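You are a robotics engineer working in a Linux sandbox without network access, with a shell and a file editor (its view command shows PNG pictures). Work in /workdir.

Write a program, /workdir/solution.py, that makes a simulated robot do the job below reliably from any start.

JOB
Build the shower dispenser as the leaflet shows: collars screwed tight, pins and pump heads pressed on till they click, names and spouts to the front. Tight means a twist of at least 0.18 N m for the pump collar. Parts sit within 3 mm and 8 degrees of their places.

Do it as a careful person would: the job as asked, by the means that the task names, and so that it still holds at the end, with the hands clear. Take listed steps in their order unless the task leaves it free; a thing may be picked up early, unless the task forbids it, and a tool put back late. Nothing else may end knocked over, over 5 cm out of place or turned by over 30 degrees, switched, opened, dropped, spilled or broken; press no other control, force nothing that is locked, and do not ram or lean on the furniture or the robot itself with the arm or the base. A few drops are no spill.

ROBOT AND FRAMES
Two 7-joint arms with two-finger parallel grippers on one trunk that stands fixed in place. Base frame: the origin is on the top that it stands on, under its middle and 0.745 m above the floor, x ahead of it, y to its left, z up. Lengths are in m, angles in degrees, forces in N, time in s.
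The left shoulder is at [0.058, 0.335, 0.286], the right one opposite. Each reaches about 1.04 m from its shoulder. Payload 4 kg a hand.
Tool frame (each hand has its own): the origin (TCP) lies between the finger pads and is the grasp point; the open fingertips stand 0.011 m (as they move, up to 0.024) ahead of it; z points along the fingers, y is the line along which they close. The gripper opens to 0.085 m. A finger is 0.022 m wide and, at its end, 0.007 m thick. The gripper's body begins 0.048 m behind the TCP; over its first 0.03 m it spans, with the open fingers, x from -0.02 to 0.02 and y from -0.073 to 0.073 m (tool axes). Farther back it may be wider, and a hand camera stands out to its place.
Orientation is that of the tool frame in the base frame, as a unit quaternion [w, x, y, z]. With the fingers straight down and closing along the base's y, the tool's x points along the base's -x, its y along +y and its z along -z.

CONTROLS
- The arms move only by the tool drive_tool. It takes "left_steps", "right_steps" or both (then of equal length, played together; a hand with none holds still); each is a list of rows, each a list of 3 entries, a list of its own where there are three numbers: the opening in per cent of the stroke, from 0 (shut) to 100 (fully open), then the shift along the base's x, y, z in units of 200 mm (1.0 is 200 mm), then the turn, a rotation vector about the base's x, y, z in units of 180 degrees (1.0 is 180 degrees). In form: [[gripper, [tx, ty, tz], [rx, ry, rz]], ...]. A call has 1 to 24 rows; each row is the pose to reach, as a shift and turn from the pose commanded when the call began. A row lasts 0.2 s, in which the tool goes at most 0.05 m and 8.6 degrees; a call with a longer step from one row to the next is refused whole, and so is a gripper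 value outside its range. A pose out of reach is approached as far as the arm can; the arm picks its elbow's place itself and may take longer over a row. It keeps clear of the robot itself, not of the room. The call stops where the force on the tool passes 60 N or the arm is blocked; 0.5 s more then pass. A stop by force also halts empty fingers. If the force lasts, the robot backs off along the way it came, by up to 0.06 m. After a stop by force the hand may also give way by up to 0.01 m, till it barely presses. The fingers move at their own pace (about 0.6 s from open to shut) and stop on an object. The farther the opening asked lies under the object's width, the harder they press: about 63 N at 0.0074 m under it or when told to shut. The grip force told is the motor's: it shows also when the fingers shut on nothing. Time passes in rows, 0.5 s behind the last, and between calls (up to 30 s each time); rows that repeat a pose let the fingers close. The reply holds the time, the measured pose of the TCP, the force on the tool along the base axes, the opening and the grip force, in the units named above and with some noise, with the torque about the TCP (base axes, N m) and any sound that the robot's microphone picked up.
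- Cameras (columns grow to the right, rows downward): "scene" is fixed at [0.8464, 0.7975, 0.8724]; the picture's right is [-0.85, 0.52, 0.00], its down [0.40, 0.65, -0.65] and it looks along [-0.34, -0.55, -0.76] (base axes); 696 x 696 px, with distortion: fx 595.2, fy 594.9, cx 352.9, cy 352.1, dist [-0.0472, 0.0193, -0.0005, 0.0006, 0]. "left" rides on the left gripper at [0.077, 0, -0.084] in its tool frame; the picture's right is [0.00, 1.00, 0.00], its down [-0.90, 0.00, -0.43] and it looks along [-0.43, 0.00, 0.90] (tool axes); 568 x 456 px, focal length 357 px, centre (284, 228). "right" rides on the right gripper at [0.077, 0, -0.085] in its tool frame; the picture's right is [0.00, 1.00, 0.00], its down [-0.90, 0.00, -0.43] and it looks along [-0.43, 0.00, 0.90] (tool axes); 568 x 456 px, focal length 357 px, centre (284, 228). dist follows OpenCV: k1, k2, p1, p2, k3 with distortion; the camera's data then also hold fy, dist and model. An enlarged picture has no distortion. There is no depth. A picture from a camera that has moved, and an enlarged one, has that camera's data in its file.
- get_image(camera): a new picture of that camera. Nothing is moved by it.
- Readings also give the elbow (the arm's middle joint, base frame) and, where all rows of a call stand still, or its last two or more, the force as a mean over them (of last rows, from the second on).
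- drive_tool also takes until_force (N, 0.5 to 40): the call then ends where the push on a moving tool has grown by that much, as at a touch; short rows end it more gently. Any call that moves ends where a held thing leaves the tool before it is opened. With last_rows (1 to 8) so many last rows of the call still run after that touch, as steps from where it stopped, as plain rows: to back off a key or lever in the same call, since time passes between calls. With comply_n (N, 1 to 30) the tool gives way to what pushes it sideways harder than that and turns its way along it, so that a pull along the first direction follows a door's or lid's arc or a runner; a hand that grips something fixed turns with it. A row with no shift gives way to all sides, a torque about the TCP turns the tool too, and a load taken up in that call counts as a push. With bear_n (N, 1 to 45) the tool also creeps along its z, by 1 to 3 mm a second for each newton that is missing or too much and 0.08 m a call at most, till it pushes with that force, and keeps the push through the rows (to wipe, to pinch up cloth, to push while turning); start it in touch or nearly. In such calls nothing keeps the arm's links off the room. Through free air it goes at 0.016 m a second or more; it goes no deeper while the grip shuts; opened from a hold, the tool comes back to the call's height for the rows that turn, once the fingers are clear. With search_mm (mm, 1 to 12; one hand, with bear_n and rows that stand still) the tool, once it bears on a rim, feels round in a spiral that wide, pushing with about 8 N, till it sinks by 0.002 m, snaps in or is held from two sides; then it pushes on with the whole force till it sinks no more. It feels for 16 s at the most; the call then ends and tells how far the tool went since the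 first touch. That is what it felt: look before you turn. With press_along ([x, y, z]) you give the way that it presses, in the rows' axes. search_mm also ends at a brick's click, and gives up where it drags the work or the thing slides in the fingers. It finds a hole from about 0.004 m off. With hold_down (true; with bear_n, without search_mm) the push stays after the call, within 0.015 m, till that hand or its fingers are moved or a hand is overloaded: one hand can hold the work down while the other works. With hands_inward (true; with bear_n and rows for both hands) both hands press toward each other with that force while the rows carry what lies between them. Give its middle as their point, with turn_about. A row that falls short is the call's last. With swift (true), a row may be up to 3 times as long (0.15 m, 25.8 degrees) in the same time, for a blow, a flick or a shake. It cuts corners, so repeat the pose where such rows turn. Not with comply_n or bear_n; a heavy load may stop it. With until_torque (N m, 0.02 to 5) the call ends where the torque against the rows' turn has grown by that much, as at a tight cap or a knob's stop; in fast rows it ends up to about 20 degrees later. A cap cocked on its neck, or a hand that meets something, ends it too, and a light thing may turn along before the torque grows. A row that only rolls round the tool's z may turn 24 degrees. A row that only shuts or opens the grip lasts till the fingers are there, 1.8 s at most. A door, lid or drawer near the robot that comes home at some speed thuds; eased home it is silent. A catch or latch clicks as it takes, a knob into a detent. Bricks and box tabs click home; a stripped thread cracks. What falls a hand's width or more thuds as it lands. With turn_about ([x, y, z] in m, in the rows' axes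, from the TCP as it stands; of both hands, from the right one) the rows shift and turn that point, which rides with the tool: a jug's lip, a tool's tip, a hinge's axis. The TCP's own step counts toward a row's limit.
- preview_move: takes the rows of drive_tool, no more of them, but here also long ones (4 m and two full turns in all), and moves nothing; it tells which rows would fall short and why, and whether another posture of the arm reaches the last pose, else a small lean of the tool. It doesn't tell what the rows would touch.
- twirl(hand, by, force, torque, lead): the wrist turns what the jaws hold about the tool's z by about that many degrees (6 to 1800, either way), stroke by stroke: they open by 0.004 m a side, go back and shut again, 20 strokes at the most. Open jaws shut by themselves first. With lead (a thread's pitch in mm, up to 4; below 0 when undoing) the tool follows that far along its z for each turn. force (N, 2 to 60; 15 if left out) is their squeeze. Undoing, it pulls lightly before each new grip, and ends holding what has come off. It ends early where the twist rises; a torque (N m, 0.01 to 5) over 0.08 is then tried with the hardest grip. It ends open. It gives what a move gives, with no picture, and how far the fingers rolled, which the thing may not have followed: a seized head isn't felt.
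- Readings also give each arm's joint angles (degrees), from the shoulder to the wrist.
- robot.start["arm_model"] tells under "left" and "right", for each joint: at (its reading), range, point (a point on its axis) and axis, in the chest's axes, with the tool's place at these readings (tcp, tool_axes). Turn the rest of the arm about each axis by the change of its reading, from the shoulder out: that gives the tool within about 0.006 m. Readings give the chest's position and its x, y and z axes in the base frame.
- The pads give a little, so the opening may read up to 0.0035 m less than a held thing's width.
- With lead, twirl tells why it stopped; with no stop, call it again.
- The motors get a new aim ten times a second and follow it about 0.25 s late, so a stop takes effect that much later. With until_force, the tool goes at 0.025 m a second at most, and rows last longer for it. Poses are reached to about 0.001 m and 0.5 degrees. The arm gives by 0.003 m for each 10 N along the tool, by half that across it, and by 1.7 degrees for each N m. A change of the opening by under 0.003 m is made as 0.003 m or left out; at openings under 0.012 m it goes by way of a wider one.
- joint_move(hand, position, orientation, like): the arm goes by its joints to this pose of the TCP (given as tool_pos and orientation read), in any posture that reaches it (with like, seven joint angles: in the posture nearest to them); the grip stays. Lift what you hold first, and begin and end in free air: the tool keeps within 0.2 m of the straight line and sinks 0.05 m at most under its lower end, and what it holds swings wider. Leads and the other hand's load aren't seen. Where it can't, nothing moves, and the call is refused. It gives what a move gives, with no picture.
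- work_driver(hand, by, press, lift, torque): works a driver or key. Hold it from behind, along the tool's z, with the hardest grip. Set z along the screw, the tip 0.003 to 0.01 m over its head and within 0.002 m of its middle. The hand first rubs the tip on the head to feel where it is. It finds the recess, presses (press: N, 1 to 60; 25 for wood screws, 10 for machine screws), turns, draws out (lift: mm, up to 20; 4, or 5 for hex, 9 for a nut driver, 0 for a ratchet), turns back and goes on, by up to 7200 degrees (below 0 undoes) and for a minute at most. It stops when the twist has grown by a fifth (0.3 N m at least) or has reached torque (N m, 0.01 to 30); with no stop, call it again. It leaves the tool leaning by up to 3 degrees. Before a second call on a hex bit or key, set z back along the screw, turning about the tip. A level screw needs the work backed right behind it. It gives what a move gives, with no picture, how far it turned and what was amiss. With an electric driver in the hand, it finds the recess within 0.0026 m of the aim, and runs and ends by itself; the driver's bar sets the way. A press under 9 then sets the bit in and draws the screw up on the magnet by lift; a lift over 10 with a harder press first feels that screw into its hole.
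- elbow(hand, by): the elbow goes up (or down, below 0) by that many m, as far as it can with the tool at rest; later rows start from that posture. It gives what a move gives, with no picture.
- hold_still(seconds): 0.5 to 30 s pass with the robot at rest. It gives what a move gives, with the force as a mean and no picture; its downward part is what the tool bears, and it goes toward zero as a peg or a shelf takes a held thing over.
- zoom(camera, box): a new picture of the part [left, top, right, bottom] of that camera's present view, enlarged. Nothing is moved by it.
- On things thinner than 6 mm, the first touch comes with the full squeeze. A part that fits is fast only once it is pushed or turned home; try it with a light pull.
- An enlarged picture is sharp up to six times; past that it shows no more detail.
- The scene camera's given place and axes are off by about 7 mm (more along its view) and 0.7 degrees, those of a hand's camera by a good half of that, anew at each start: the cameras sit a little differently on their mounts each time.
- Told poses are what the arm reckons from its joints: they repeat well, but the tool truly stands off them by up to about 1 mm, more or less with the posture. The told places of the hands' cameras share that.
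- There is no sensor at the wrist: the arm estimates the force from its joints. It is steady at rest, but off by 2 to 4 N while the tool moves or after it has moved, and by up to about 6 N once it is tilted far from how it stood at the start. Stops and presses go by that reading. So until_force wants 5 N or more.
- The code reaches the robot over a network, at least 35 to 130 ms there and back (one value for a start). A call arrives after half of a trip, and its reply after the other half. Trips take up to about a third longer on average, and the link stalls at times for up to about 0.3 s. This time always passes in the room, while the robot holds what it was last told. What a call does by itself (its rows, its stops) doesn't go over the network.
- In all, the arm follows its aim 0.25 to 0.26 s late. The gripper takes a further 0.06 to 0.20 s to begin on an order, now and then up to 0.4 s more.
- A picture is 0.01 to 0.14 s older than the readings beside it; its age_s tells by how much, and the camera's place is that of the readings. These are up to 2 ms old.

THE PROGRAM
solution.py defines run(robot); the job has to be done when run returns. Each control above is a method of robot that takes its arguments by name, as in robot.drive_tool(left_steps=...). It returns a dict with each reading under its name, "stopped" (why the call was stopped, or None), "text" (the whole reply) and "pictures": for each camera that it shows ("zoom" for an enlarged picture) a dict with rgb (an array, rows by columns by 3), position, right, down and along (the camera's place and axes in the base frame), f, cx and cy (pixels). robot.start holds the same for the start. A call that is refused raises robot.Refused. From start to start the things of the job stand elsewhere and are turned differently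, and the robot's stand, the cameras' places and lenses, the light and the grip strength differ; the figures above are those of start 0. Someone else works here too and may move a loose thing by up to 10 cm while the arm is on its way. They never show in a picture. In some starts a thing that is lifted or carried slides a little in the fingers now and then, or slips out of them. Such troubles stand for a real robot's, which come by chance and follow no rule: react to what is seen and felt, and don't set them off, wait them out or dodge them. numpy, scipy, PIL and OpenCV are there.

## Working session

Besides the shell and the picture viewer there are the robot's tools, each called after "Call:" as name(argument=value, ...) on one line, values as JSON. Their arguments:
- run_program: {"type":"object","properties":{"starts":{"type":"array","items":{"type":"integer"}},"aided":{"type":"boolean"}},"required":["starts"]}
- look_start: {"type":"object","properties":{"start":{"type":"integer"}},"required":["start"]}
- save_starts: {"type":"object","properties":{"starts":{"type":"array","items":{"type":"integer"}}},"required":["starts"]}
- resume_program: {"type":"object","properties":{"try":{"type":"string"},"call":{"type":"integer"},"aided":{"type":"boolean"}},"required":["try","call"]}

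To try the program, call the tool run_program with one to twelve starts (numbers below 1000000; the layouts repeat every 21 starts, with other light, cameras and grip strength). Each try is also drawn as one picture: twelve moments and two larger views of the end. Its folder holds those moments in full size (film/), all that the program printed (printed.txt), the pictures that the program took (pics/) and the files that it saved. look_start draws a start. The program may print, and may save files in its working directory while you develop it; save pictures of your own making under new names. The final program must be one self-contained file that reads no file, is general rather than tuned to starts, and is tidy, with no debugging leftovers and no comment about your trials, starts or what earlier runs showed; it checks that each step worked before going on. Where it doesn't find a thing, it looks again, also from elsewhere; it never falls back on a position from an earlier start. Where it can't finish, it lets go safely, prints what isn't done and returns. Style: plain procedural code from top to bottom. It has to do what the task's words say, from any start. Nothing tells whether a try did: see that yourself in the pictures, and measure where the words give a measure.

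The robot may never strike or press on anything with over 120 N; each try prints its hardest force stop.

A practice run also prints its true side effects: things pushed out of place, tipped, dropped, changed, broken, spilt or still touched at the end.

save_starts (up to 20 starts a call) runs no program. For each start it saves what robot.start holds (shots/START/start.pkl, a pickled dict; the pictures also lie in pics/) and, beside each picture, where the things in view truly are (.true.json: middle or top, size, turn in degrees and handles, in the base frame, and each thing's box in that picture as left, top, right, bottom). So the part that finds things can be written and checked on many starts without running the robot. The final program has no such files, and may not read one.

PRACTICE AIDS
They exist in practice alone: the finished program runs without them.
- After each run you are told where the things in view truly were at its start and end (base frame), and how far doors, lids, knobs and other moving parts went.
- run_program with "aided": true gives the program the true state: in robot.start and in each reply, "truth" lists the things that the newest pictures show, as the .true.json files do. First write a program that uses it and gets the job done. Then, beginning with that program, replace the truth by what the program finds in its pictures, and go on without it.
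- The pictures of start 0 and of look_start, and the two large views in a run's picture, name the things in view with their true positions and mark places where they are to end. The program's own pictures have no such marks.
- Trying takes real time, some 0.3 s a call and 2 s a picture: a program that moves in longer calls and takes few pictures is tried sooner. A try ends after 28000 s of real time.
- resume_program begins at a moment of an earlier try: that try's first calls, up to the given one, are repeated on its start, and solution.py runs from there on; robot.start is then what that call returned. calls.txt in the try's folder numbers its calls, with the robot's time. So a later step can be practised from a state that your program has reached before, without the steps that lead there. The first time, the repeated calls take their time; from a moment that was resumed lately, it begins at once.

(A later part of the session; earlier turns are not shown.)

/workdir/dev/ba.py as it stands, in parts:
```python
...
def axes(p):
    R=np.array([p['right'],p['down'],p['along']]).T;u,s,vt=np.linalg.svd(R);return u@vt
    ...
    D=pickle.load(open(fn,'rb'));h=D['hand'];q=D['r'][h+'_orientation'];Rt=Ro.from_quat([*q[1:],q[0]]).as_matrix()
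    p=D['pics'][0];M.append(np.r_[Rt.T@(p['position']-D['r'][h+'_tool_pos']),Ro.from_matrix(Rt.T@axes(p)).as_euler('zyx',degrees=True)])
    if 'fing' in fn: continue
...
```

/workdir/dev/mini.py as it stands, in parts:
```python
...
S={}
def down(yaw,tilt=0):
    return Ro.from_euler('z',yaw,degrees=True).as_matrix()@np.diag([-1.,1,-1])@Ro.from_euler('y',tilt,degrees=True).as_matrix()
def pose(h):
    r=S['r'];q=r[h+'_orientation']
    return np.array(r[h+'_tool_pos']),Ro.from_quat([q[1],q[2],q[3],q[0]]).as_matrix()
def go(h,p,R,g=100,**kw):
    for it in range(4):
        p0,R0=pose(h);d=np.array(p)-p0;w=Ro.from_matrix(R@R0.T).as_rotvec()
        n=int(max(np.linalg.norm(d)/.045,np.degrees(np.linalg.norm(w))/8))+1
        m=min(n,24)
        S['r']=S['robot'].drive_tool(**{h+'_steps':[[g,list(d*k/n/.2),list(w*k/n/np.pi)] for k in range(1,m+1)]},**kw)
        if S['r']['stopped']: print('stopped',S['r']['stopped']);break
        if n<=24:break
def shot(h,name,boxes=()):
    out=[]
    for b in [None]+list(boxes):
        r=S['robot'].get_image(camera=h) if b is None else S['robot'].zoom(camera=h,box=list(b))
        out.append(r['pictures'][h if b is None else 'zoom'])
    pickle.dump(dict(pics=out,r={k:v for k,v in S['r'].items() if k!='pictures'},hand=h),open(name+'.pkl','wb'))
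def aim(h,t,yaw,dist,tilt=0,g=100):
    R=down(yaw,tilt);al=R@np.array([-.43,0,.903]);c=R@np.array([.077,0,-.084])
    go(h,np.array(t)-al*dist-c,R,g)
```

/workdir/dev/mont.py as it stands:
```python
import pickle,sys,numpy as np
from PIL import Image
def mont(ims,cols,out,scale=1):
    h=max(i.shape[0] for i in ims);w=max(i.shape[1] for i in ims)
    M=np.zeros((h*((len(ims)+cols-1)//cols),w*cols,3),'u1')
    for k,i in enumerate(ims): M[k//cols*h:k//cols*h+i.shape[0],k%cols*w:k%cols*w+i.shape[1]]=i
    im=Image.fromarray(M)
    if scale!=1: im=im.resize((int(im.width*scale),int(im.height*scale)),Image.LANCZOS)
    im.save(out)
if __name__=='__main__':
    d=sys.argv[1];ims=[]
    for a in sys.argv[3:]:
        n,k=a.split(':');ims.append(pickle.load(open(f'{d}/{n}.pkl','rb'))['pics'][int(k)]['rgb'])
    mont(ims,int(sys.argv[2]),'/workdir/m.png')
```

```bash
cd /workdir
cat > dev/p1_geom.py <<'E'
# ---------------------------------------------------------------- frames

def unit(v):
    v = np.asarray(v, float)
    return v / np.maximum(np.linalg.norm(v, axis=-1, keepdims=True), 1e-12)


def frame(p=(0, 0, 0), rot=None):
    T = np.eye(4)
    T[:3, 3] = p
    if rot is not None:
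        T[:3, :3] = rot
    return T


def shift(x, y, z):
    return frame((x, y, z))


def turn(axis, degrees):
    axis = np.eye(3)['xyz'.index(axis)] if isinstance(axis, str) else unit(axis)
    return frame(rot=cv2.Rodrigues(axis * np.radians(degrees))[0])


def inverse(T):
    return frame(-T[:3, :3].T @ T[:3, 3], T[:3, :3].T)


def apply(T, points):
    return np.asarray(points, float) @ T[:3, :3].T + T[:3, 3]


def rotvec(rot):
    return Rotation.from_matrix(rot[:3, :3]).as_rotvec()


def angle(a, b):
    return float(np.degrees(np.arccos(np.clip(unit(a) @ unit(b), -1, 1))))


def heading(v):
    return float(np.degrees(np.arctan2(v[1], v[0])))


def wrap(degrees):
    return (degrees + 180) % 360 - 180


def nudge(T, twist):
    """Shift T and turn it about its own origin; both are given in the outer frame."""
    return frame(T[:3, 3] + twist[:3], cv2.Rodrigues(np.asarray(twist[3:6], float))[0] @ T[:3, :3])


def gap(A, B):
    """Distance in mm and angle in degrees between two frames."""
    return float(np.linalg.norm(A[:3, 3] - B[:3, 3])), float(np.degrees(np.linalg.norm(rotvec(A[:3, :3] @ B[:3, :3].T))))


# ---------------------------------------------------------------- solids

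def box(x0, x1, y0, y1, z0, z1, fillet=0.0, cut=False, edges=True):
    lo, hi = np.minimum([x0, y0, z0], [x1, y1, z1]), np.maximum([x0, y0, z0], [x1, y1, z1])
    return dict(round=False, lo=lo.astype(float), hi=hi.astype(float), fillet=fillet, cut=cut, edges=edges)


def rod(r, z0, z1, x=0.0, y=0.0, fillet=0.0, cut=False, edges=True):
    return dict(box(x - r, x + r, y - r, y + r, z0, z1, fillet, cut, edges), round=True)


def depth_in(solid, points):
    """How deep the points lie in a solid (below zero: outside)."""
    half = (solid['hi'] - solid['lo']) / 2
    d = np.abs(points - (solid['hi'] + solid['lo']) / 2)
    if solid['round']:
        q = np.stack([np.hypot(d[..., 0], d[..., 1]) - half[0], d[..., 2] - half[2]], -1)
    else:
        q = d - half
    return -np.linalg.norm(np.maximum(q, 0), axis=-1) - np.minimum(q.max(-1), 0)


def filled(solids, points):
    inside = np.zeros(len(points), bool)
    for s in solids:
        hit = depth_in(s, points) > 0
        inside = inside & ~hit if s['cut'] else inside | hit
    return inside


def ray_span(solid, origin, rays, margin):
    """Where the rays origin + t * ray enter and leave a solid that is shrunk by margin."""
    lo, hi = solid['lo'] + margin, solid['hi'] - margin
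    safe = np.where(np.abs(rays) < 1e-9, 1e-9, rays)
    a, b = (lo - origin) / safe, (hi - origin) / safe
    near, far = np.minimum(a, b), np.maximum(a, b)
    if not solid['round']:
        return near.max(1), far.min(1)
    o, d = origin[:2] - (lo[:2] + hi[:2]) / 2, safe[:, :2]
    dd, od = (d * d).sum(1), d @ o
    root = od ** 2 - dd * (o @ o - ((hi[0] - lo[0]) / 2) ** 2)
    reach = np.sqrt(np.maximum(root, 0))
    enter, leave = np.maximum((-od - reach) / dd, near[:, 2]), np.minimum((-od + reach) / dd, far[:, 2])
    return enter, np.where(root > 0, leave, enter - 1)


def hidden(solids, eye, points, margin=0.25):
    """Which points the solids hide from the eye; all in the solids' frame."""
    rays = points - eye
    cuts = [ray_span(s, eye, rays, -abs(margin)) for s in solids if s['cut']]
    out = np.zeros(len(points), bool)
    for s in solids:
        if not s['cut']:
            enter, leave = ray_span(s, eye, rays, margin + (0.42 * s['fillet'] if margin > 0 else 0))
            leave = np.minimum(leave, 1)
            hit = (enter < leave) & (leave > 0)
            for a, b in cuts:
                hit &= ~((a <= enter) & (b >= leave))
            out |= hit
    return out


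def shape(solids, step=2.0, keep=None):
    """Solids with samples of their edges: place, tangent, the normals of both faces, and radius."""
    rows, eye = [], np.eye(3)

    def add(points, tangent, n1, n2, radius, side=0):
        columns = [np.broadcast_to(v, points.shape) for v in (points, tangent, n1, n2)]
        rows.append(np.column_stack(columns + [np.full(len(points), radius), np.full(len(points), side)]))

    def spread(a, b):
        n = max(int((b - a) / step + 0.37), 1)
        return a + (b - a) * (np.arange(n) + 0.5) / n

    for s in solids:
        if not s['edges']:
            continue
        middle, half, f = (s['lo'] + s['hi']) / 2, (s['hi'] - s['lo']) / 2, s['fillet']
        sign = -1 if s['cut'] else 1
        if s['round']:
            phi = np.linspace(0, 2 * np.pi, max(int(6.3 * half[0] / step + 0.37), 16), endpoint=False)
            out = np.column_stack([np.cos(phi), np.sin(phi), 0 * phi])
            for end in (-1, 1):
                add(middle + out * (half[0] - f) + eye[2] * end * (half[2] - f), np.cross(eye[2], out), out * sign, eye[2] * end, f)
                if not s['cut']:
                    add(middle + np.outer(spread(f - half[2], half[2] - f), eye[2]), eye[2], eye[0], eye[1], half[0], end)
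            continue
        for k in range(3):
            i, j = (k + 1) % 3, (k + 2) % 3
            for a in (-1, 1):
                for b in (-1, 1):
                    corner = middle + eye[i] * a * (half[i] - f) + eye[j] * b * (half[j] - f)
                    flip = [sign if axis != 2 else 1 for axis in (i, j)]
                    add(corner + np.outer(spread(f - half[k], half[k] - f), eye[k]), eye[k], eye[i] * a * flip[0], eye[j] * b * flip[1], f)
    rows = np.vstack(rows)
    P, n1, n2, radius, side = rows[:, :3], rows[:, 6:9], rows[:, 9:12], rows[:, 12:13], rows[:, 13]
    corner = P + radius * (n1 + n2)
    quarters = [filled(solids, corner + 0.2 * (a * n1 + b * n2)) for a, b in ((-1, -1), (-1, 1), (1, -1), (1, 1))]
    real = (side != 0) | (quarters[0] & ~quarters[1] & ~quarters[2] & ~quarters[3])
    if keep is not None:
        real &= keep(P)
    rows = rows[real]
    whole = [s for s in solids if not s['cut']]
    return dict(solids=solids, P=rows[:, :3], T=rows[:, 3:6], n1=rows[:, 6:9], n2=rows[:, 9:12], radius=rows[:, 12], side=rows[:, 13],
                lo=np.min([s['lo'] for s in whole], 0), hi=np.max([s['hi'] for s in whole], 0))


E
cat > dev/p3_fit.py <<'E'
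# ---------------------------------------------------------------- fitting shapes to pictures

EYES = {}


def as_view(picture, name):
    u, _, vt = np.linalg.svd(np.column_stack([picture['right'], picture['down'], picture['along']]))
    rgb = np.asarray(picture['rgb'])
    return dict(name=name, told=frame(np.array(picture['position']) * 1000, u @ vt), f=picture['f'],
                centre=np.array([picture['cx'], picture['cy']]) - 0.5, rgb=rgb,
                soft=cv2.GaussianBlur(np.sqrt(rgb.astype(np.float32) + 12) * 20, (0, 0), 0.8), blockers=[])


def camera(view):
    return view['told'] @ EYES.get(view['name'], np.eye(4))


def project(view, points):
    c = apply(inverse(camera(view)), points)
    return c[..., :2] / np.maximum(c[..., 2:], 1e-3) * view['f'] + view['centre']


def on_level(view, pixels, z):
    """Where the rays through these pixels meet the level z."""
    C = camera(view)
    flat = (np.asarray(pixels, float) - view['centre']) / view['f']
    rays = np.concatenate([flat, np.ones_like(flat[..., :1])], -1) @ C[:3, :3].T
    return C[:3, 3] + rays * (z - C[2, 3]) / np.minimum(rays[..., 2:], -1e-3)


def in_picture(view, pixels, border=2):
    h, w = view['rgb'].shape[:2]
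    return (pixels[..., 0] > border) & (pixels[..., 0] < w - 1 - border) & (pixels[..., 1] > border) & (pixels[..., 1] < h - 1 - border)


def sample(image, pixels):
    flat = pixels.reshape(-1, 2).astype(np.float32)
    flat = np.vstack([flat, np.zeros((-len(flat) % 1000, 2), np.float32)]).reshape(-1, 1000, 2)
    values = cv2.remap(image, flat, None, cv2.INTER_LINEAR, borderMode=cv2.BORDER_REPLICATE)
    return values.reshape((-1,) + image.shape[2:])[:pixels[..., 0].size].reshape(pixels.shape[:-1] + image.shape[2:])


def covered(view, points, others=()):
    """Which points the fingers or the other shapes hide in this view."""
    eye, out = camera(view)[:3, 3], np.zeros(len(points), bool)
    for solids, T in list(view['blockers']) + list(others):
        back = inverse(T)
        out |= hidden(solids, apply(back, eye), apply(back, points))
    return out


def edge_points(view, body, T, others=()):
    """The visible edge samples of a shape at pose T: base points, pixels, outward picture normals, outline flags, indices."""
    eye = apply(inverse(T), camera(view)[:3, 3])
    P, tangent, n1, n2, radius, side = (body[k] for k in ('P', 'T', 'n1', 'n2', 'radius', 'side'))
    toward = unit(eye - P)
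    across = unit(np.cross(tangent, toward))
    face1, face2 = (n1 * toward).sum(1) > 0, (n2 * toward).sum(1) > 0
    outline = (face1 != face2) | (side != 0)
    across *= np.where(side != 0, side, np.sign((across * (n1 + n2)).sum(1)) + 0.0)[:, None]
    index = np.flatnonzero((outline | (face1 & face2 & (radius < 0.9))) & (np.abs((tangent * toward).sum(1)) < 0.97))
    local = (P + radius[:, None] * np.where(outline[:, None], across, unit(n1 + n2)))[index]
    X = apply(T, local)
    pixels = project(view, X)
    ok = in_picture(view, pixels, 3)
    ok[ok] = ~hidden(body['solids'], eye, local[ok]) & ~covered(view, X[ok], others)
    index, X, pixels = index[ok], X[ok], pixels[ok]
    along = project(view, X + 0.1 * tangent[index] @ T[:3, :3].T) - pixels
    normal = unit(np.column_stack([-along[:, 1], along[:, 0]]))
    outward = ((project(view, X + 0.1 * across[index] @ T[:3, :3].T) - pixels) * normal).sum(1)
    return X, pixels, normal * np.where(outward < 0, -1, 1)[:, None], outline[index], index


def find_edges(view, pixels, normal, reach):
    """Offset along each normal of the likeliest edge within reach pixels, and its strength."""
    steps = np.arange(-int(reach) - 3, int(reach) + 4)
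    along = np.column_stack([-normal[:, 1], normal[:, 0]])
    line = pixels[:, None] + steps[:, None] * normal[:, None]
    profile = sum(sample(view['soft'], line + k * along[:, None]) for k in (-1.5, 0, 1.5)) / 3
    slope = np.linalg.norm(profile[:, 2:] - profile[:, :-2], axis=2) / 2
    left, middle, right = slope[:, :-2], slope[:, 1:-1], slope[:, 2:]
    offset = steps[2:-2] + 0.5 * (left - right) / np.minimum(left - 2 * middle + right, -1e-6)
    worth = np.where((middle > left) & (middle >= right), middle ** 0.7 * np.exp(-np.minimum((offset / reach) ** 2, 20)), 0)
    best, rows = worth.argmax(1), np.arange(len(pixels))
    found = worth[rows, best] > 0
    return np.where(found, offset[rows, best], 0), np.where(found, middle[rows, best], 0)


def edge_rows(view, body, T, reach, others=()):
    """For each visible edge sample: its point, the way that it would move, how far (mm), and a weight."""
    X, pixels, normal, _, index = edge_points(view, body, T, others)
    if len(X) == 0:
        return X, X, np.zeros(0), np.zeros(0), index
    C = camera(view)
    local = apply(inverse(C), X)
    scale = view['f'] / local[:, 2]
    reach = max(reach * np.median(scale), 1.2)
    offset, strength = find_edges(view, pixels, normal, reach)
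    way = np.column_stack([normal, -(normal * local[:, :2]).sum(1) / local[:, 2]]) @ C[:3, :3].T
    weight = np.clip((strength - 1.5) / 6, 0, 1) / (1 + (offset / (0.4 * reach)) ** 2) ** 2
    return X, way, offset / scale, weight, index


def fit(views, body, T, spread=(5, 5, 5, 5, 5, 5), reaches=(3, 2, 1.2, 0.7, 0.4, 0.3), others=(), axes=None, prior=None):
    """Move a shape till its edges lie on the pictures' edges.

    spread tells how far it may be from prior along and about the given axes (mm, degrees).
    Gives the pose, the share of its visible edges that were found, and their number.
    """
    prior = T if prior is None else prior
    basis = np.kron(np.eye(2), np.eye(3) if axes is None else axes[:3, :3])
    sigma = np.maximum(np.r_[spread[:3], np.radians(spread[3:])], 1e-6)
    share, count = 0.0, 0
    for reach in reaches:
        X, way, error, weight, _ = (np.concatenate(c) for c in zip(*[edge_rows(v, body, T, reach, others) for v in views]))
        count = len(X)
        if count < 8:
            return T, 0.0, count
        J = np.column_stack([way, np.cross(X - T[:3, 3], way)]) @ basis
        off = np.r_[T[:3, 3] - prior[:3, 3], rotvec(T[:3, :3] @ prior[:3, :3].T)] @ basis
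        w = weight / (0.35 + 0.5 * reach) ** 2
        step = np.linalg.solve(J.T @ (J * w[:, None]) + np.diag(sigma ** -2), J.T @ (w * error) - off / sigma ** 2)
        T = nudge(T, basis @ step)
        share = float(np.mean(np.minimum(weight * 2.5, 1)))
    return T, share, count


E
cat > dev/dv.py <<'E'
import numpy as np,cv2,pickle,glob,sys,time
from scipy.spatial.transform import Rotation
from PIL import Image
np.set_printoptions(precision=2,suppress=True,linewidth=170)
for _f in sorted(glob.glob('/workdir/dev/p[1-8]*.py')): exec(compile(open(_f).read(),_f,'exec'))
def load(d,n,ks=None):
    D=pickle.load(open(f'{d}/{n}.pkl','rb'))
    return [dict(as_view(p,D['hand']),r=D['r']) for k,p in enumerate(D['pics']) if ks is None or k in ks]
def draw(view,items,others=(),s=1):
    im=cv2.resize(view['rgb'],None,fx=s,fy=s,interpolation=cv2.INTER_CUBIC)
    for body,T in items:
        X,px,n,o,i=edge_points(view,body,T,others)
        for p,oo in zip((px+.5)*s-.5,o): cv2.circle(im,tuple(int(round(a*16)) for a in p),8,(255,255,0) if oo else (255,0,255),-1,cv2.LINE_8,4)
    return im
def mont(ims,cols,out='/workdir/m.png',scale=1):
    h=max(i.shape[0] for i in ims);w=max(i.shape[1] for i in ims)
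    M=np.zeros((h*((len(ims)+cols-1)//cols),w*cols,3),'u1')
    for k,i in enumerate(ims): M[k//cols*h:k//cols*h+i.shape[0],k%cols*w:k%cols*w+i.shape[1]]=i
    if scale!=1: M=cv2.resize(M,None,fx=scale,fy=scale,interpolation=cv2.INTER_AREA)
    Image.fromarray(M).save(out)
def six(T): return np.r_[T[:3,3],Rotation.from_matrix(T[:3,:3]).as_euler('xyz',degrees=True)]
def joint(items,reaches,eye='left',fixeye=False):
    """items: list of dict(views, make(params)->shape, par{}, free[], T, spread)"""
    for reach in reaches:
        n=6+sum(6+len(it.get('free',[])) for it in items);H=np.zeros((n,n));g=np.zeros(n);k=6;st=[]
        H[:6,:6]=np.diag(np.array([10,10,10,.02,.02,.02])**-2.)*(1e12 if fixeye else 1)
        for it in items:
            free=it.get('free',[]);par=it.get('par',{});b=it['make'](**par);T=it['T'];m=6+len(free);db=[]
            for f in free:
                for e in (.002,-.002):
                    b2=it['make'](**dict(par,**{f:par[f]+e}))
                    if len(b2['P'])==len(b['P']):break
                else: b2=b
                db.append((b2,e))
            ws=[]
            for v in it['views']:
                X,way,e,w,idx=edge_rows(v,b,T,reach,it.get('others',()))
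                if not len(X):continue
                C=camera(v);wl=way@C[:3,:3]
                J=np.zeros((len(X),n));J[:,:6]=-np.c_[wl,np.cross(apply(inverse(C),X),wl)]
                J[:,k:k+6]=np.c_[way,np.cross(X-T[:3,3],way)]
                for j,(b2,eps) in enumerate(db):
                    out=unit(X-apply(T,b['P'][idx]))
                    J[:,k+6+j]=((((b2['P']-b['P'])[idx]@T[:3,:3].T)+out*(b2['radius']-b['radius'])[idx,None])*way).sum(1)/eps
                ww=w/(.35+.5*reach)**2;H+=J.T@(J*ww[:,None]);g+=J.T@(ww*e);ws.append(np.c_[w,e])
            sp=np.array(it.get('spread',[5]*6),float);sp[3:]=np.radians(sp[3:])
            H[k:k+m,k:k+m]+=np.diag(np.r_[np.maximum(sp,1e-6),np.full(len(free),1.)]**-2);k+=m
            ws=np.vstack(ws);st.append((round(np.minimum(ws[:,0]*2.5,1).mean(),2).item(),round(np.sqrt((ws[:,0]*ws[:,1]**2).sum()/ws[:,0].sum()),3).item()))
        x=np.linalg.solve(H,g);sd=np.sqrt(np.diag(np.linalg.inv(H)));EYES[eye]=EYES.get(eye,np.eye(4))@nudge(np.eye(4),x[:6]);k=6
        for it in items:
            it['T']=nudge(it['T'],x[k:k+6]);k+=6;it['sd']={}
            for f in it.get('free',[]): it['par'][f]+=x[k];it['sd'][f]=sd[k];k+=1
    print('eye',six(EYES[eye]),st)
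    for it in items: print('  ',it.get('name',''),six(it['T']),' '.join('%s=%.2f(%.2f)'%(f,it['par'][f],it['sd'][f]) for f in it.get('free',[])))
E
cat > dev/m1.py <<'E'
exec(open('/workdir/dev/dv.py').read())
d='runs/005_start0'
def bar(L=112,W=18,H=6,R=13,p=60,r=4.2,q=101): return shape([box(-W,W,-L,L,0,H)]+[rod(R,0,H,0,y,cut=True) for y in(-p,0,p)]+[rod(r,0,H,0,y,cut=True) for y in(-q,q)])
def trough(L=90,W=22,H=16,t=2.5,b=2): return shape([box(-W,W,-L,L,0,H),box(-W+t,W-t,-L+t,L-t,b,H,cut=True)])
EYES['left']=nudge(np.eye(4),np.r_[0,-1,-5,np.radians([-.24,-.1,.2])])
V=sum([load(d,'bar%d'%k) for k in range(3)],[])+sum([load(d,'base%d'%k,[0]) for k in range(7)],[])
W=sum([load(d,'trough%d'%k) for k in range(3)],[])
its=[dict(views=V,make=bar,par=dict(L=112,W=18,H=6,R=13,p=60,r=4.2,q=101),free=[],T=shift(590,260,22)),dict(views=W,make=trough,par=dict(t=2.5),free=[],T=shift(468,0,12))]
joint(its,[5,4,3,3,2,2,1.5])
its[0]['free']=['R','p','r','q'];its[1]['free']=['t']
joint(its,[2,2,1.5,1,1,.7,.5,.5,.4,.4])
mont([draw(v,[(bar(**its[0]['par']),its[0]['T'])]) for v in [V[1],V[3],V[5],V[6],V[10]]]+[draw(W[3],[(trough(**its[1]['par']),its[1]['T'])])],3)
E
python3 dev/m1.py
```

```text
eye [ 1.14  2.48 -6.14  0.34 -0.32  0.18] [(0.69, 0.301), (0.84, 0.255)]
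    [590.7  261.11  24.65   0.12  -0.25   0.13] 
    [468.88   1.39  14.06   0.21  -0.51   0.03] 
eye [ 1.97  2.18 -6.4   0.28 -0.45  0.17] [(0.55, 0.201), (0.75, 0.15)]
    [590.75 261.27  24.55   0.17   0.18   0.1 ] R=12.84(0.02) p=61.21(0.04) r=4.26(0.05) q=100.11(0.07)
    [469.08   1.54  14.31   0.1   -0.09   0.05] t=3.04(0.03)
```

View /workdir/m.png

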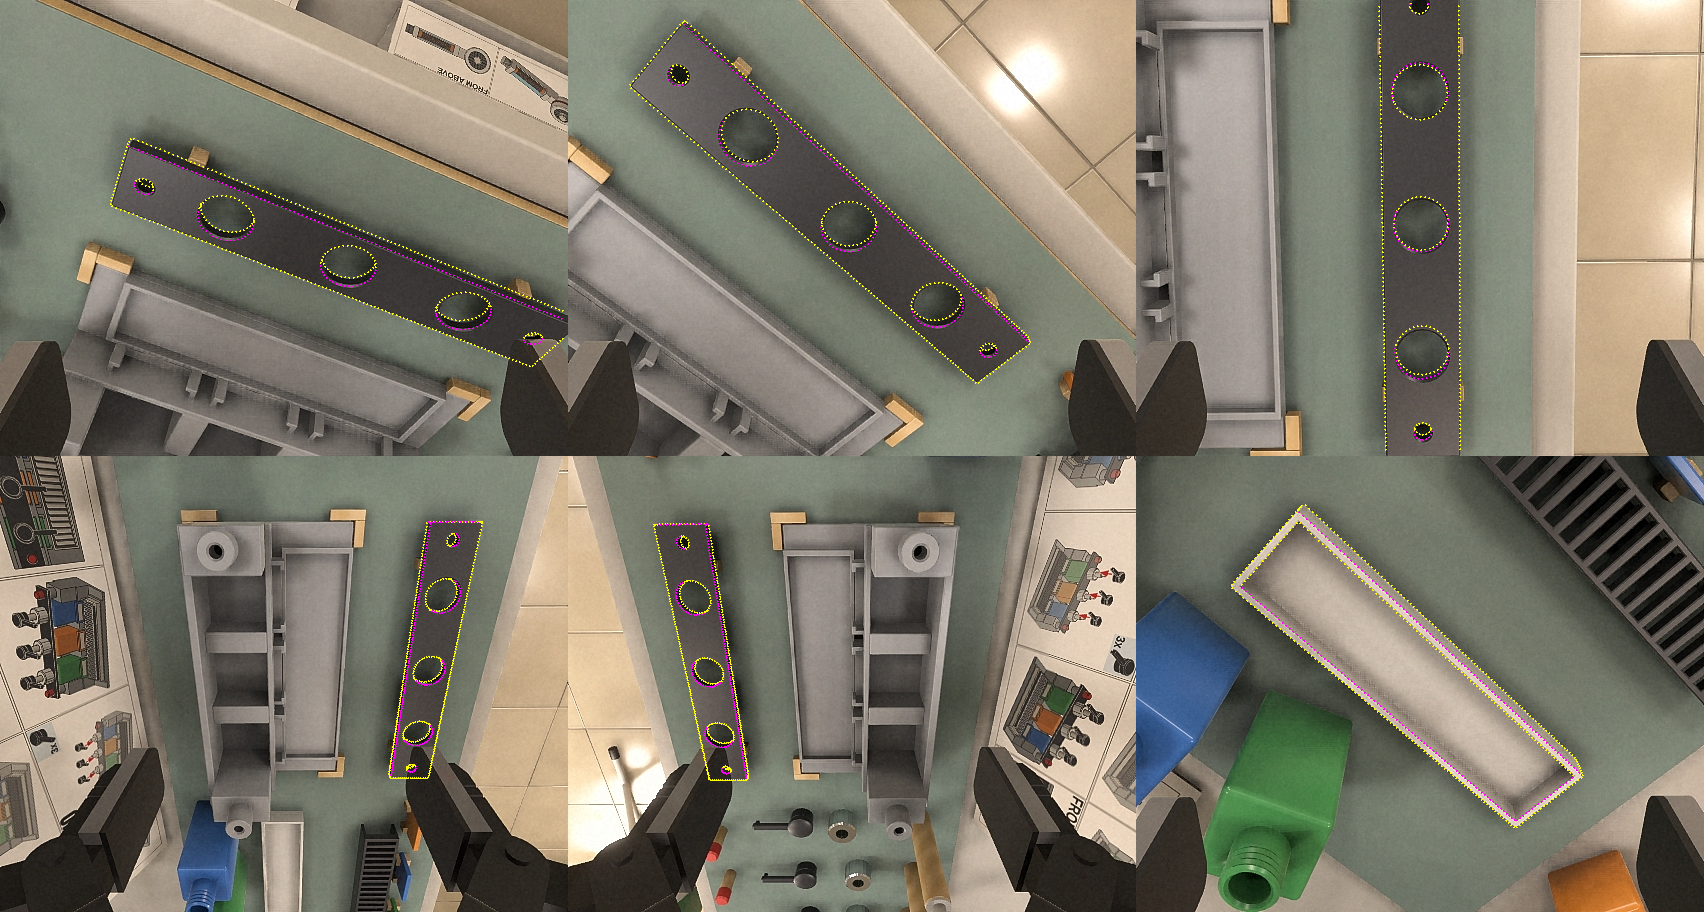

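```bash
cd /workdir; cat > dev/m2.py <<'E'
exec(open('/workdir/dev/dv.py').read())
d='runs/005_start0'
EYES['left']=nudge(np.eye(4),np.r_[1.97,2.18,-6.4,np.radians([.28,-.45,.17])])
t=[load(d,'base0')[1],load(d,'base0')[2],load(d,'base1')[1],load(d,'base5')[1],load(d,'base6')[3]]
def tri(obs):
    A=np.zeros((3,3));b=np.zeros(3);L=[]
    for v,p in obs:
        C=camera(v);r=unit(C[:3,:3]@np.r_[(np.array(p)-v['centre'])/v['f'],1]);M=np.eye(3)-np.outer(r,r);A+=M;b+=M@C[:3,3];L.append((M,C[:3,3]))
    X=np.linalg.solve(A,b);return X,max(np.linalg.norm(M@(X-c)) for M,c in L)
for n,o in dict(boss=[(0,431,190),(2,242,384),(4,219,309)],pfi=[(0,524,238),(2,345,346),(4,296,226)],pfo=[(0,528,137),(2,273,291),(4,211,226)],pbi=[(0,370,239),(2,267,441)],
  wall=[(0,542,134),(2,324,254),(4,266,202)],frf=[(1,138,184),(2,484,160),(3,219,287),(4,328,50)],frr=[(1,0,184),(2,391,263)],fri=[(1,129,194),(2,483,176),(3,233,294),(4,337,56)],plate=[(1,138,131),(2,449,125),(4,291,53)],
  d1=[(0,532,353),(4,461,215)],d2=[(0,533,392),(4,504,215)],d3=[(0,412,353),(4,461,338)],bw=[(0,384,239),(4,300,355)],br=[(0,545,203),(4,334,198)],br2=[(0,565,203),(4,334,178)]).items():
    X,e=tri([(t[k],(a,b)) for k,a,b in o]);print(n,X-[440.8,261.3,14.4],round(e,2))
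for z in (6,12,22,40):print(z,on_level(t[4],[(400,355),(400,370),(454,178),(476,178),(470,198),(499,178),(517,178),(359,178),(334,178),(341,190),(359,185)],z+14.4)[:,:2].round(1).T-[[440.8],[261.3]])
f=load(d,'fing100')
E
python3 dev/m2.py
```

```text
boss [-5.31 99.8  87.92] 0.85
pfi [17.19 85.16 69.23] 1.15
pfo [ 17.87 111.31  72.09] 2.53
pbi [-27.97  84.27  67.65] 0.38
wall [ 21.68 111.97  29.9 ] 0.92
frf [80.68 94.5  11.82] 1.57
frr [30.66 94.73 12.01] 0.5
fri [77.7  91.2  11.69] 0.99
plate [ 80.29 111.73   5.23] 1.42
d1 [17.1  38.8  34.01] 0.45
d2 [17.05 23.25 33.06] 0.42
d3 [-27.45  38.77  33.48] 0.77
bw [-24.41  84.5   67.46] 0.71
br [22.35 89.63 20.98] 0.52
br2 [29.71 89.62 21.01] 0.22
6 [[-42.4 -48.5  29.1  29.1  21.1  29.2  29.2  29.   29.   24.1  26.2]
 [ 67.8  67.8  46.2  37.3  39.7  28.   20.8  84.6  94.7  91.9  84.6]]
12 [[-40.7 -46.6  29.3  29.4  21.5  29.4  29.4  29.2  29.2  24.4  26.4]
 [ 66.3  66.3  45.1  36.4  38.8  27.4  20.3  82.8  92.7  89.9  82.7]]
22 [[-37.9 -43.6  29.7  29.7  22.1  29.7  29.8  29.6  29.5  25.   26.9]
 [ 63.9  63.9  43.4  35.   37.3  26.3  19.4  79.7  89.3  86.6  79.7]]
40 [[-32.7 -38.1  30.3  30.3  23.2  30.4  30.4  30.2  30.2  25.9  27.7]
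 [ 59.4  59.4  40.3  32.5  34.6  24.3  17.9  74.2  83.1  80.6  74.2]]
```

```bash
cd /workdir; cat > dev/m3.py <<'E'
exec(open('/workdir/dev/dv.py').read())
M=[]
for i in range(24):
    s=pickle.load(open(f'shots/{i}/start.pkl','rb'))
    for h in('left','right'):
        q=s[h+'_orientation'];T=frame(np.array(s[h+'_tool_pos'])*1e3,Rotation.from_quat([*q[1:],q[0]]).as_matrix())
        v=as_view(s['pictures'][h],h);m=inverse(T)@v['told']
        am=s['arm_model'][h];T2=frame(np.array(am['tcp'])*1e3+[0,0,285.7],np.array(am['tool_axes']).T);m2=inverse(T2)@v['told']
        M.append(np.r_[m[:3,3],Rotation.from_matrix(m[:3,:3]).as_euler('zyx',degrees=True),m2[:3,3],Rotation.from_matrix(m2[:3,:3]).as_euler('zyx',degrees=True),v['f'],v['rgb'].shape[:2],v['centre']])
M=np.array(M);np.set_printoptions(precision=3)
for k in(0,1):print(M[k::2].mean(0),'\n',M[k::2].std(0))
print(s['pictures']['left'].keys())
E
python3 dev/m3.py
cat dev/mini.py > solution.py; cat >> solution.py <<'E'
def run(robot):
    S['robot']=robot;S['r']=robot.start
    h='left'
    def sh(n,B):
        S['r']=robot.hold_still(seconds=.8);shot(h,n,B)
    Q=[(60,60,310,260),(260,60,510,260),(60,200,310,400),(260,200,510,400)]
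    C=[(222,178,346,278)]
    go(h,[.5,.45,.3],down(-90))
    for k,(yaw,tilt) in enumerate([(-90,0),(-135,0),(-180,0),(-225,0),(-270,0),(-270,25),(-180,25),(-90,25),(-90,-15)]):
        aim(h,[.47,.26,.05],yaw,.28,tilt);sh('base%d'%k,Q)
    go(h,[.6,.5,.2],down(-100))
    for g in (100,75,50,25,0):
        for k in range(2): go(h,[.55,.75,.2],down(-100),g)
        sh('fing%d'%g,[(40,240,284,436),(284,240,528,436),(180,240,388,420)])
    for n,t in dict(pump=[.4,.517,.12],collar=[.465,.517,.025],head=[.555,.517,.02],pin=[.61,.435,.035],bar=[.59,.26,.03],grid=[.572,-.016,.03],plate=[.605,.085,.03],trough=[.468,0,.02],bottle=[.4,.085,.095]).items():
        for k,(yaw,tilt) in enumerate([(-170,0),(-90,20),(-60,-15),(-250,-10)]):
            if n in('grid','plate','trough') and k==3: yaw,tilt=-130,0
            p,R=pose(h);go(h,[p[0],p[1],max(p[2],.2)],R)
            aim(h,t,yaw,.27 if t[2]<.05 else .22,tilt);sh('%s%d'%(n,k),[(130,100,438,356)] if n in('bar','trough','grid') else [(189,152,379,304)] if n=='bottle' else C)
E
```

```text
[ 76.762   0.063 -84.723  90.02  -25.5     0.008  76.699   0.002 -84.774  90.    -25.493  -0.006 357.    456.    568.    283.5   227.5  ] 
 [0.623 0.644 0.164 0.055 0.058 0.051 0.621 0.637 0.117 0.054 0.047 0.049 0.    0.    0.    0.    0.   ]
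[ 76.747   0.16  -85.305  89.996 -25.503  -0.012  76.732   0.179 -85.343  89.996 -25.496  -0.001 357.    456.    568.    283.5   227.5  ] 
 [0.886 1.071 0.21  0.072 0.055 0.047 0.925 1.093 0.149 0.052 0.05  0.05  0.    0.    0.    0.    0.   ]
dict_keys(['position', 'right', 'down', 'along', 'f', 'cx', 'cy', 'age_s', 'rgb'])
```

Call:
run_program(starts=[21])

```text
start 21: the program ran to its end; ended at 249 s after 280 calls; force stops 0; side effects: none; picture: runs/008_start21/film.png
truly, at the start (base frame, m): refill bottle middle [0.4, 0.018, 0.064], turned 21.0 degrees; name plate middle [0.605, -0.079, 0.027], turned 90.0 degrees; dosing pump middle [0.4, 0.435, 0.078], turned 90.0 degrees; refill bottle middle [0.427, -0.202, 0.022], turned -21.0 degrees; name plate middle [0.605, 0.085, 0.027], turned 90.0 degrees; dosing pump middle [0.4, 0.517, 0.078], turned 90.0 degrees; refill bottle middle [0.4, 0.085, 0.064], turned 90.0 degrees; name plate middle [0.605, 0.003, 0.027], turned 90.0 degrees; dosing pump middle [0.4, 0.599, 0.078], turned 90.0 degrees; locking bar middle [0.59, 0.26, 0.025], turned 90.0 degrees; drip trough middle [0.468, 0.0, 0.02], turned 90.0 degrees; drip grid middle [0.572, -0.016, 0.023], turned -90.0 degrees; pump collar middle [0.482, 0.44, 0.022], turned -175.0 degrees; pump head middle [0.544, 0.435, 0.021], turned 90.0 degrees; pump collar middle [0.465, 0.517, 0.022], turned 90.0 degrees; pump head middle [0.544, 0.517, 0.021], turned 90.0 degrees
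truly, at the end (base frame, m): refill bottle middle [0.4, 0.018, 0.064], turned 21.0 degrees; name plate middle [0.605, -0.079, 0.027], turned 90.0 degrees; dosing pump middle [0.4, 0.435, 0.078], turned 90.0 degrees; refill bottle middle [0.427, -0.202, 0.022], turned -21.0 degrees; name plate middle [0.605, 0.085, 0.027], turned 90.0 degrees; dosing pump middle [0.4, 0.517, 0.078], turned 90.0 degrees; refill bottle middle [0.4, 0.085, 0.064], turned 90.0 degrees; name plate middle [0.605, 0.003, 0.027], turned 90.0 degrees; dosing pump middle [0.4, 0.599, 0.078], turned 90.0 degrees; locking bar middle [0.59, 0.26, 0.025], turned 90.0 degrees; drip trough middle [0.468, 0.0, 0.02], turned 90.0 degrees; drip grid middle [0.572, -0.016, 0.023], turned -90.0 degrees; pump collar middle [0.482, 0.44, 0.022], turned -175.0 degrees; pump head middle [0.544, 0.435, 0.021], turned 90.0 degrees; pump collar middle [0.465, 0.517, 0.022], turned 90.0 degrees; pump head middle [0.544, 0.517, 0.021], turned 90.0 degrees
stopped stopped in row 19 (left hand): the arm was blocked (upper arm on something outside); the commanded pose is now the measured one
stopped stopped in row 2 (left hand): the arm was blocked (upper arm on something outside); the commanded pose is now the measured one
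stopped stopped in row 2 (left hand): the arm was blocked (upper arm on something outside); the commanded pose is now the measured one
stopped stopped in row 14 (left hand): the arm was blocked (upper arm on something outside); the commanded pose is now the measured one
stopped stopped in row 1 (left hand): the arm was blocked (upper arm on something outside); the commanded pose is now the measured one
```

```bash
cd /workdir; python3 - <<'E'
import pickle,glob,os
for n in 'base fing pump collar head pin bar grid plate trough bottle'.split():
    for fn in sorted(glob.glob(f'runs/008_start21/{n}*.pkl')):
        r=pickle.load(open(fn,'rb'))['r']
        if n in('bar','grid','plate','trough','bottle'):print(os.path.basename(fn),r['time_s'],r['left_tool_pos'],r['left_elbow'],r['left_joint angles'])
E
grep -v -e zoom -e get_image -e hold runs/008_start21/calls.txt | grep -i -e stop -e block | head
```

```text
bar0.pkl 153.6 [0.6116, 0.415, 0.2008] [0.4321, 0.1399, 0.3389] [29.1, 82.0, 122.3, 85.4, -87.4, 111.4, -175.5]
bar1.pkl 160.4 [0.5898, 0.2425, 0.1895] [0.3011, 0.0171, 0.4313] [54.2, 69.0, 95.1, 74.6, -52.5, 91.5, -64.7]
bar2.pkl 164.7 [0.5509, 0.3285, 0.174] [0.351, 0.13, 0.5151] [36.3, 56.2, 87.8, 98.8, -69.5, 90.9, -59.4]
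bar3.pkl 171.1 [0.588, 0.2519, 0.2007] [0.3339, 0.0182, 0.358] [50.8, 79.4, 119.3, 91.8, -81.8, 106.2, -175.3]
grid0.pkl 174.4 [0.5887, 0.2484, 0.2068] [0.3341, 0.019, 0.359] [50.7, 79.2, 120.3, 91.8, -82.6, 107.2, -175.3]
grid1.pkl 180.8 [0.5719, -0.0328, 0.1905] [0.3029, 0.0111, 0.4138] [54.3, 71.4, 82.1, 24.9, -55.8, 112.2, -112.8]
grid2.pkl 185.3 [0.5326, 0.0526, 0.1749] [0.2038, -0.0021, 0.501] [68.4, 58.4, 87.8, 94.2, -73.6, 84.3, -94.6]
grid3.pkl 190.4 [0.5973, 0.0142, 0.1895] [0.2841, 0.029, 0.476] [54.9, 62.3, 75.9, 55.0, -59.5, 95.2, -52.3]
plate0.pkl 194.8 [0.6432, 0.0916, 0.1894] [0.331, 0.0739, 0.4819] [44.9, 61.3, 71.0, 52.0, -55.9, 94.2, -6.7]
plate1.pkl 200.8 [0.6048, 0.0673, 0.1938] [0.3, 0.013, 0.4241] [54.5, 70.0, 87.0, 43.9, -53.4, 104.6, -94.3]
plate2.pkl 205.2 [0.5655, 0.1538, 0.1738] [0.271, 0.039, 0.505] [55.8, 57.8, 87.2, 94.7, -73.0, 86.8, -82.4]
plate3.pkl 210.8 [0.6304, 0.1153, 0.1898] [0.322, 0.0629, 0.4789] [47.1, 61.8, 77.7, 59.1, -59.7, 94.9, -39.8]
trough0.pkl 215.1 [0.506, 0.0064, 0.1795] [0.1911, 0.0031, 0.5168] [69.8, 55.9, 75.8, 77.0, -53.7, 85.6, -8.5]
trough1.pkl 220.3 [0.468, -0.017, 0.183] [0.167, -0.0529, 0.424] [76.2, 70.0, 91.3, 61.9, -52.8, 104.1, -98.0]
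trough2.pkl 224.6 [0.4291, 0.0682, 0.164] [0.1178, -0.0109, 0.5271] [82.4, 54.2, 93.9, 113.8, -70.7, 79.3, -88.2]
trough3.pkl 229.5 [0.4939, 0.0302, 0.1791] [0.1841, 0.002, 0.519] [71.0, 55.5, 78.6, 81.8, -53.9, 85.7, -44.0]
bottle0.pkl 233.6 [0.4172, 0.0885, 0.2091] [0.116, 0.061, 0.6051] [80.4, 39.9, 77.8, 99.6, -40.7, 74.9, -3.6]
bottle1.pkl 238.9 [0.3998, 0.0618, 0.2089] [0.089, -0.0527, 0.458] [87.5, 65.0, 97.7, 86.0, -44.9, 97.6, -84.8]
bottle2.pkl 243.1 [0.3767, 0.1254, 0.2013] [0.094, 0.002, 0.5481] [86.5, 50.7, 107.9, 122.3, -62.8, 85.0, -79.3]
bottle3.pkl 249.1 [0.3959, 0.0879, 0.2032] [0.136, -0.084, 0.3101] [81.8, 86.1, 134.6, 109.9, -71.6, 117.4, -175.2]
```

View /workdir/runs/008_start21/film.png

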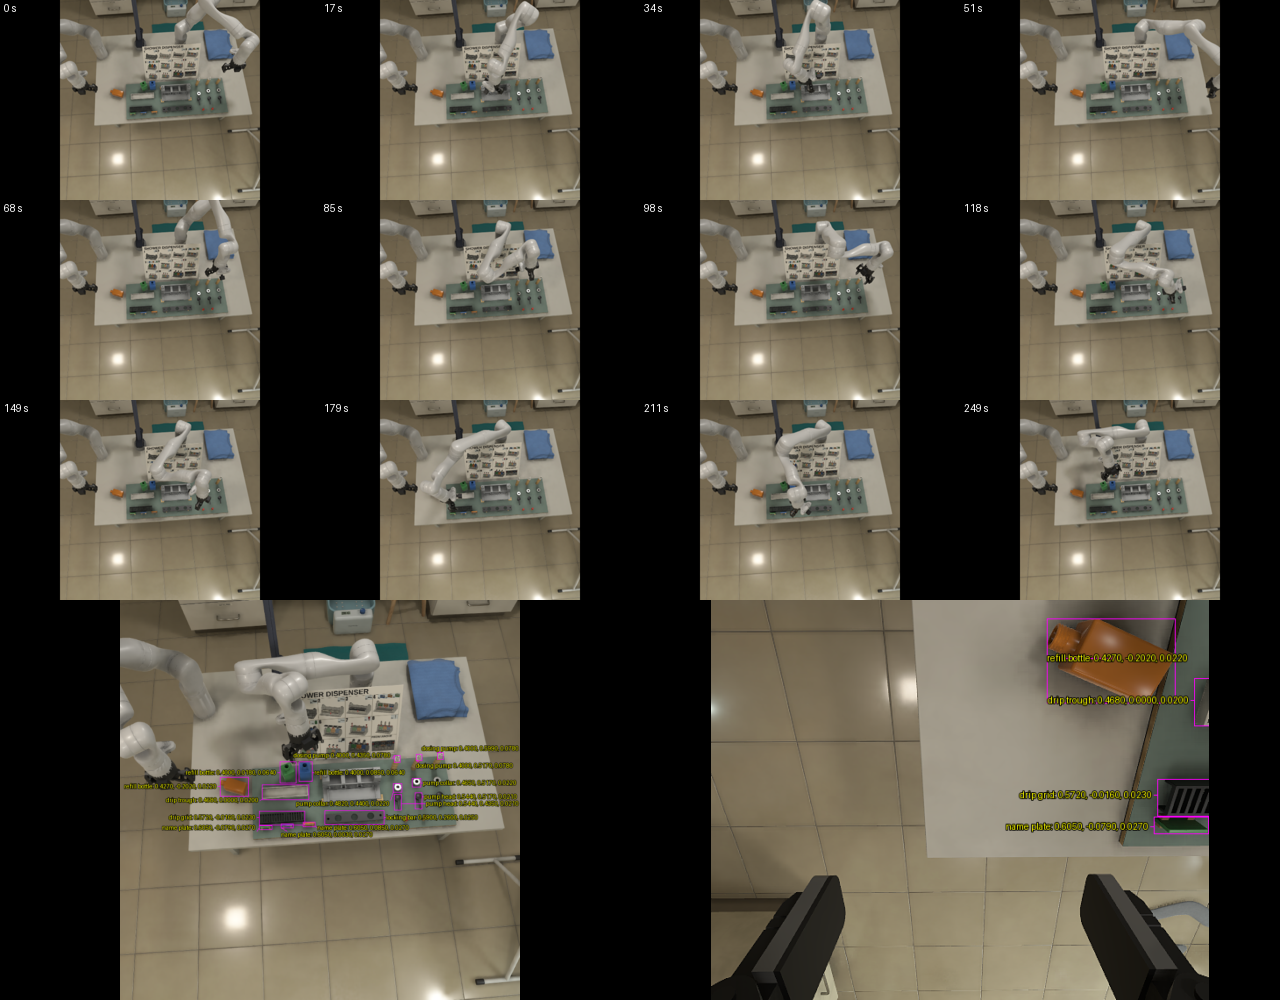

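```bash
cd /workdir
cat > dev/m3.py <<'E'
exec(open('/workdir/dev/dv.py').read())
for fn in sorted(glob.glob('runs/008_start21/*.pkl'))[::3]:
    v=load('runs/008_start21',fn.split('/')[-1][:-4],[0])[0];s=v['r'];h='left'
    q=s[h+'_orientation'];T=frame(np.array(s[h+'_tool_pos'])*1e3,Rotation.from_quat([*q[1:],q[0]]).as_matrix())
    M=frame((76.75,0,-85),Rotation.from_euler('zyx',[90,-25.5,0],degrees=True).as_matrix())
    T2=v['told']@inverse(M);print(fn[17:],T[:3,3],T2[:3,3]-T[:3,3],np.degrees(rotvec(T2@inverse(T))))
E
python3 dev/m3.py
cat > dev/m4.py <<'E'
exec(open('/workdir/dev/dv.py').read())
d='runs/008_start21'
def bar(L=112,W=18,H=6,R=13,p=62,r=4.2,q=100): return shape([box(-W,W,-L,L,0,H)]+[rod(R,0,H,0,y,cut=True) for y in(-p,0,p)]+[rod(r,0,H,0,y,cut=True) for y in(-q,q)])
BP=dict(xb=27,xf=86,L=112,hp=6,px=23,pi=85,po=112,ph=68,br=10,bh=88,by=100,hr=4.5,fw=27,fh=30,wh=50,dv=8,dy=31,dh=33,f0=36,f1=86,fy=94.5,fz=12,g0=39,g1=83,gy=91.3,kz=22,k0=32.5,k1=35,ka=22.8,kb=25.5,kc=18.5)
def base(xb,xf,L,hp,px,pi,po,ph,br,bh,by,hr,fw,fh,wh,dv,dy,dh,f0,f1,fy,fz,g0,g1,gy,kz,k0,k1,ka,kb,kc):
    S=[box(-xb,xf,-L,L,0,hp),box(f0,f1,-fy,fy,hp,fz),box(g0,g1,-gy,gy,hp,fz,cut=True),box(px,fw,-L,L,hp,fh),box(-xb,-px,-L,L,hp,wh)]
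    for s in(-1,1):
        S+=[box(-px,px,s*pi,s*po,hp,ph),rod(br,ph,bh,0,s*by),rod(hr,bh-1,bh,0,s*by,cut=True),box(-px,px,s*dy-dv,s*dy+dv,hp,dh)]
        for y in(-62,0,62): S+=[box(fw,k1,y+s*ka,y+s*kb,hp,kz),box(k0,k1,y+s*kc,y+s*ka,hp,kz)]
    return shape(S)
if __name__=='__main__':
  pad=lambda v:[([box(-12,12,s*42,s*55,-30,11),box(-20,20,s*42,s*80,-90,-8)],v['told']@inverse(frame((76.75,0,-85),Rotation.from_euler('zyx',[90,-25.5,0],degrees=True).as_matrix()))) for s in(-1,1)]
  V=sum([load(d,'base%d'%k) for k in range(9)],[])
  for v in V:v['blockers']=pad(v)
  its=[dict(views=V[::5],make=bar,par={},T=shift(590,260,22)),dict(views=V[::5],make=base,par=BP,T=shift(435,260,12))]
  joint(its,[8,6,5,4,3,3,2,2,1.5,1.5])
  its[0]['views']=its[1]['views']=V
  its[1]['free']=list(BP)
  joint(its,[2,2,1.5,1.5,1,1,1,.7,.7,.5,.5,.5])
  pickle.dump((EYES,its[1]['par'],its[1]['T']),open('dev/base.pkl','wb'))
  mont([draw(V[k],[(base(**BP),its[1]['T'])]) for k in (1,2,7,11,31,33)],3)
E
time python3 dev/m4.py
```

```text
bar0.pkl [611.6 415.  200.8] [-0.72  0.34 -0.32] [ 0.01  0.02 -0.07]
bar3.pkl [588.  251.9 200.7] [-0.97  0.04 -0.55] [-0.03 -0.03 -0.  ]
base2.pkl [513.2 260.1 218.2] [-0.69  0.69 -0.32] [ 0.09 -0.01 -0.09]
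base5.pkl [469.8 291.3 221.1] [-0.86 -0.09 -0.36] [ 0.1  -0.04 -0.03]
base8.pkl [470.  345.9 201.7] [-1.03  0.33 -0.6 ] [ 0.05 -0.02 -0.04]
bottle2.pkl [376.7 125.4 201.3] [-0.82  0.37 -0.7 ] [ 0.02  0.03 -0.07]
collar1.pkl [407.2 489.2 230.3] [-0.93  0.3  -0.16] [ 0.02  0.03 -0.09]
fing0.pkl [549.2 750.1 199.9] [-0.94  0.31 -0.33] [ 0.09 -0.03  0.  ]
fing50.pkl [549.5 749.8 200.1] [-0.83  0.33 -0.65] [ 0.1  -0.04 -0.05]
grid1.pkl [571.9 -32.8 190.5] [-1.07  0.71 -0.21] [ 0.05 -0.08 -0.03]
head0.pkl [480.1 476.4 205.3] [-1.05  0.33 -0.  ] [ 0.11 -0.07 -0.1 ]
head3.pkl [561.8 487.2 179. ] [-0.73  0.17 -0.24] [-0.01 -0.02 -0.05]
pin2.pkl [570.9 503.  179.9] [-0.91  0.45 -0.4 ] [ 0.07 -0.04 -0.01]
plate1.pkl [604.8  67.3 193.8] [-0.95  0.53 -0.2 ] [ 0.06 -0.08 -0.04]
pump0.pkl [417.2 519.3 235.3] [-1.07  0.5  -0.45] [0.04 0.01 0.03]
pump3.pkl [408.6 488.3 231.5] [-0.49  0.16 -0.  ] [ 0.12 -0.03 -0.14]
trough2.pkl [429.1  68.2 164. ] [-0.99  0.01 -0.24] [ 0.11 -0.09 -0.08]
eye [-0.35 -0.71  3.89  0.14  0.04  0.6 ] [(0.84, 0.227), (0.62, 0.332)]
    [589.3  259.8   21.65   0.1    2.02  -0.3 ] 
    [434.13 260.94  12.56   0.26   0.07  -0.33] 
eye [-0.32 -0.32  3.8   0.2   0.03  0.7 ] [(0.72, 0.141), (0.67, 0.136)]
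    [589.27 259.62  21.97   0.1    1.88  -0.39] 
    [434.34 260.87  12.07   0.06  -0.08  -0.44] xb=28.80(0.03) xf=85.57(0.05) L=111.61(0.04) hp=5.23(0.24) px=22.95(0.02) pi=84.82(0.03) po=111.73(0.04) ph=69.39(0.23) br=9.83(0.03) bh=87.77(0.23) by=100.09(0.05) hr=3.39(0.04) fw=27.23(0.03) fh=33.77(0.23) wh=51.41(0.24) dv=7.99(0.02) dy=31.03(0.02) dh=33.26(0.23) f0=34.70(0.04) f1=85.88(0.04) fy=94.64(0.03) fz=11.30(0.23) g0=39.49(0.04) g1=83.22(0.04) gy=91.18(0.03) kz=25.46(0.23) k0=33.08(0.04) k1=35.70(0.04) ka=22.79(0.04) kb=25.87(0.03) kc=19.75(0.04)
real	0m24.310s
user	0m30.896s
sys	0m0.249s
```

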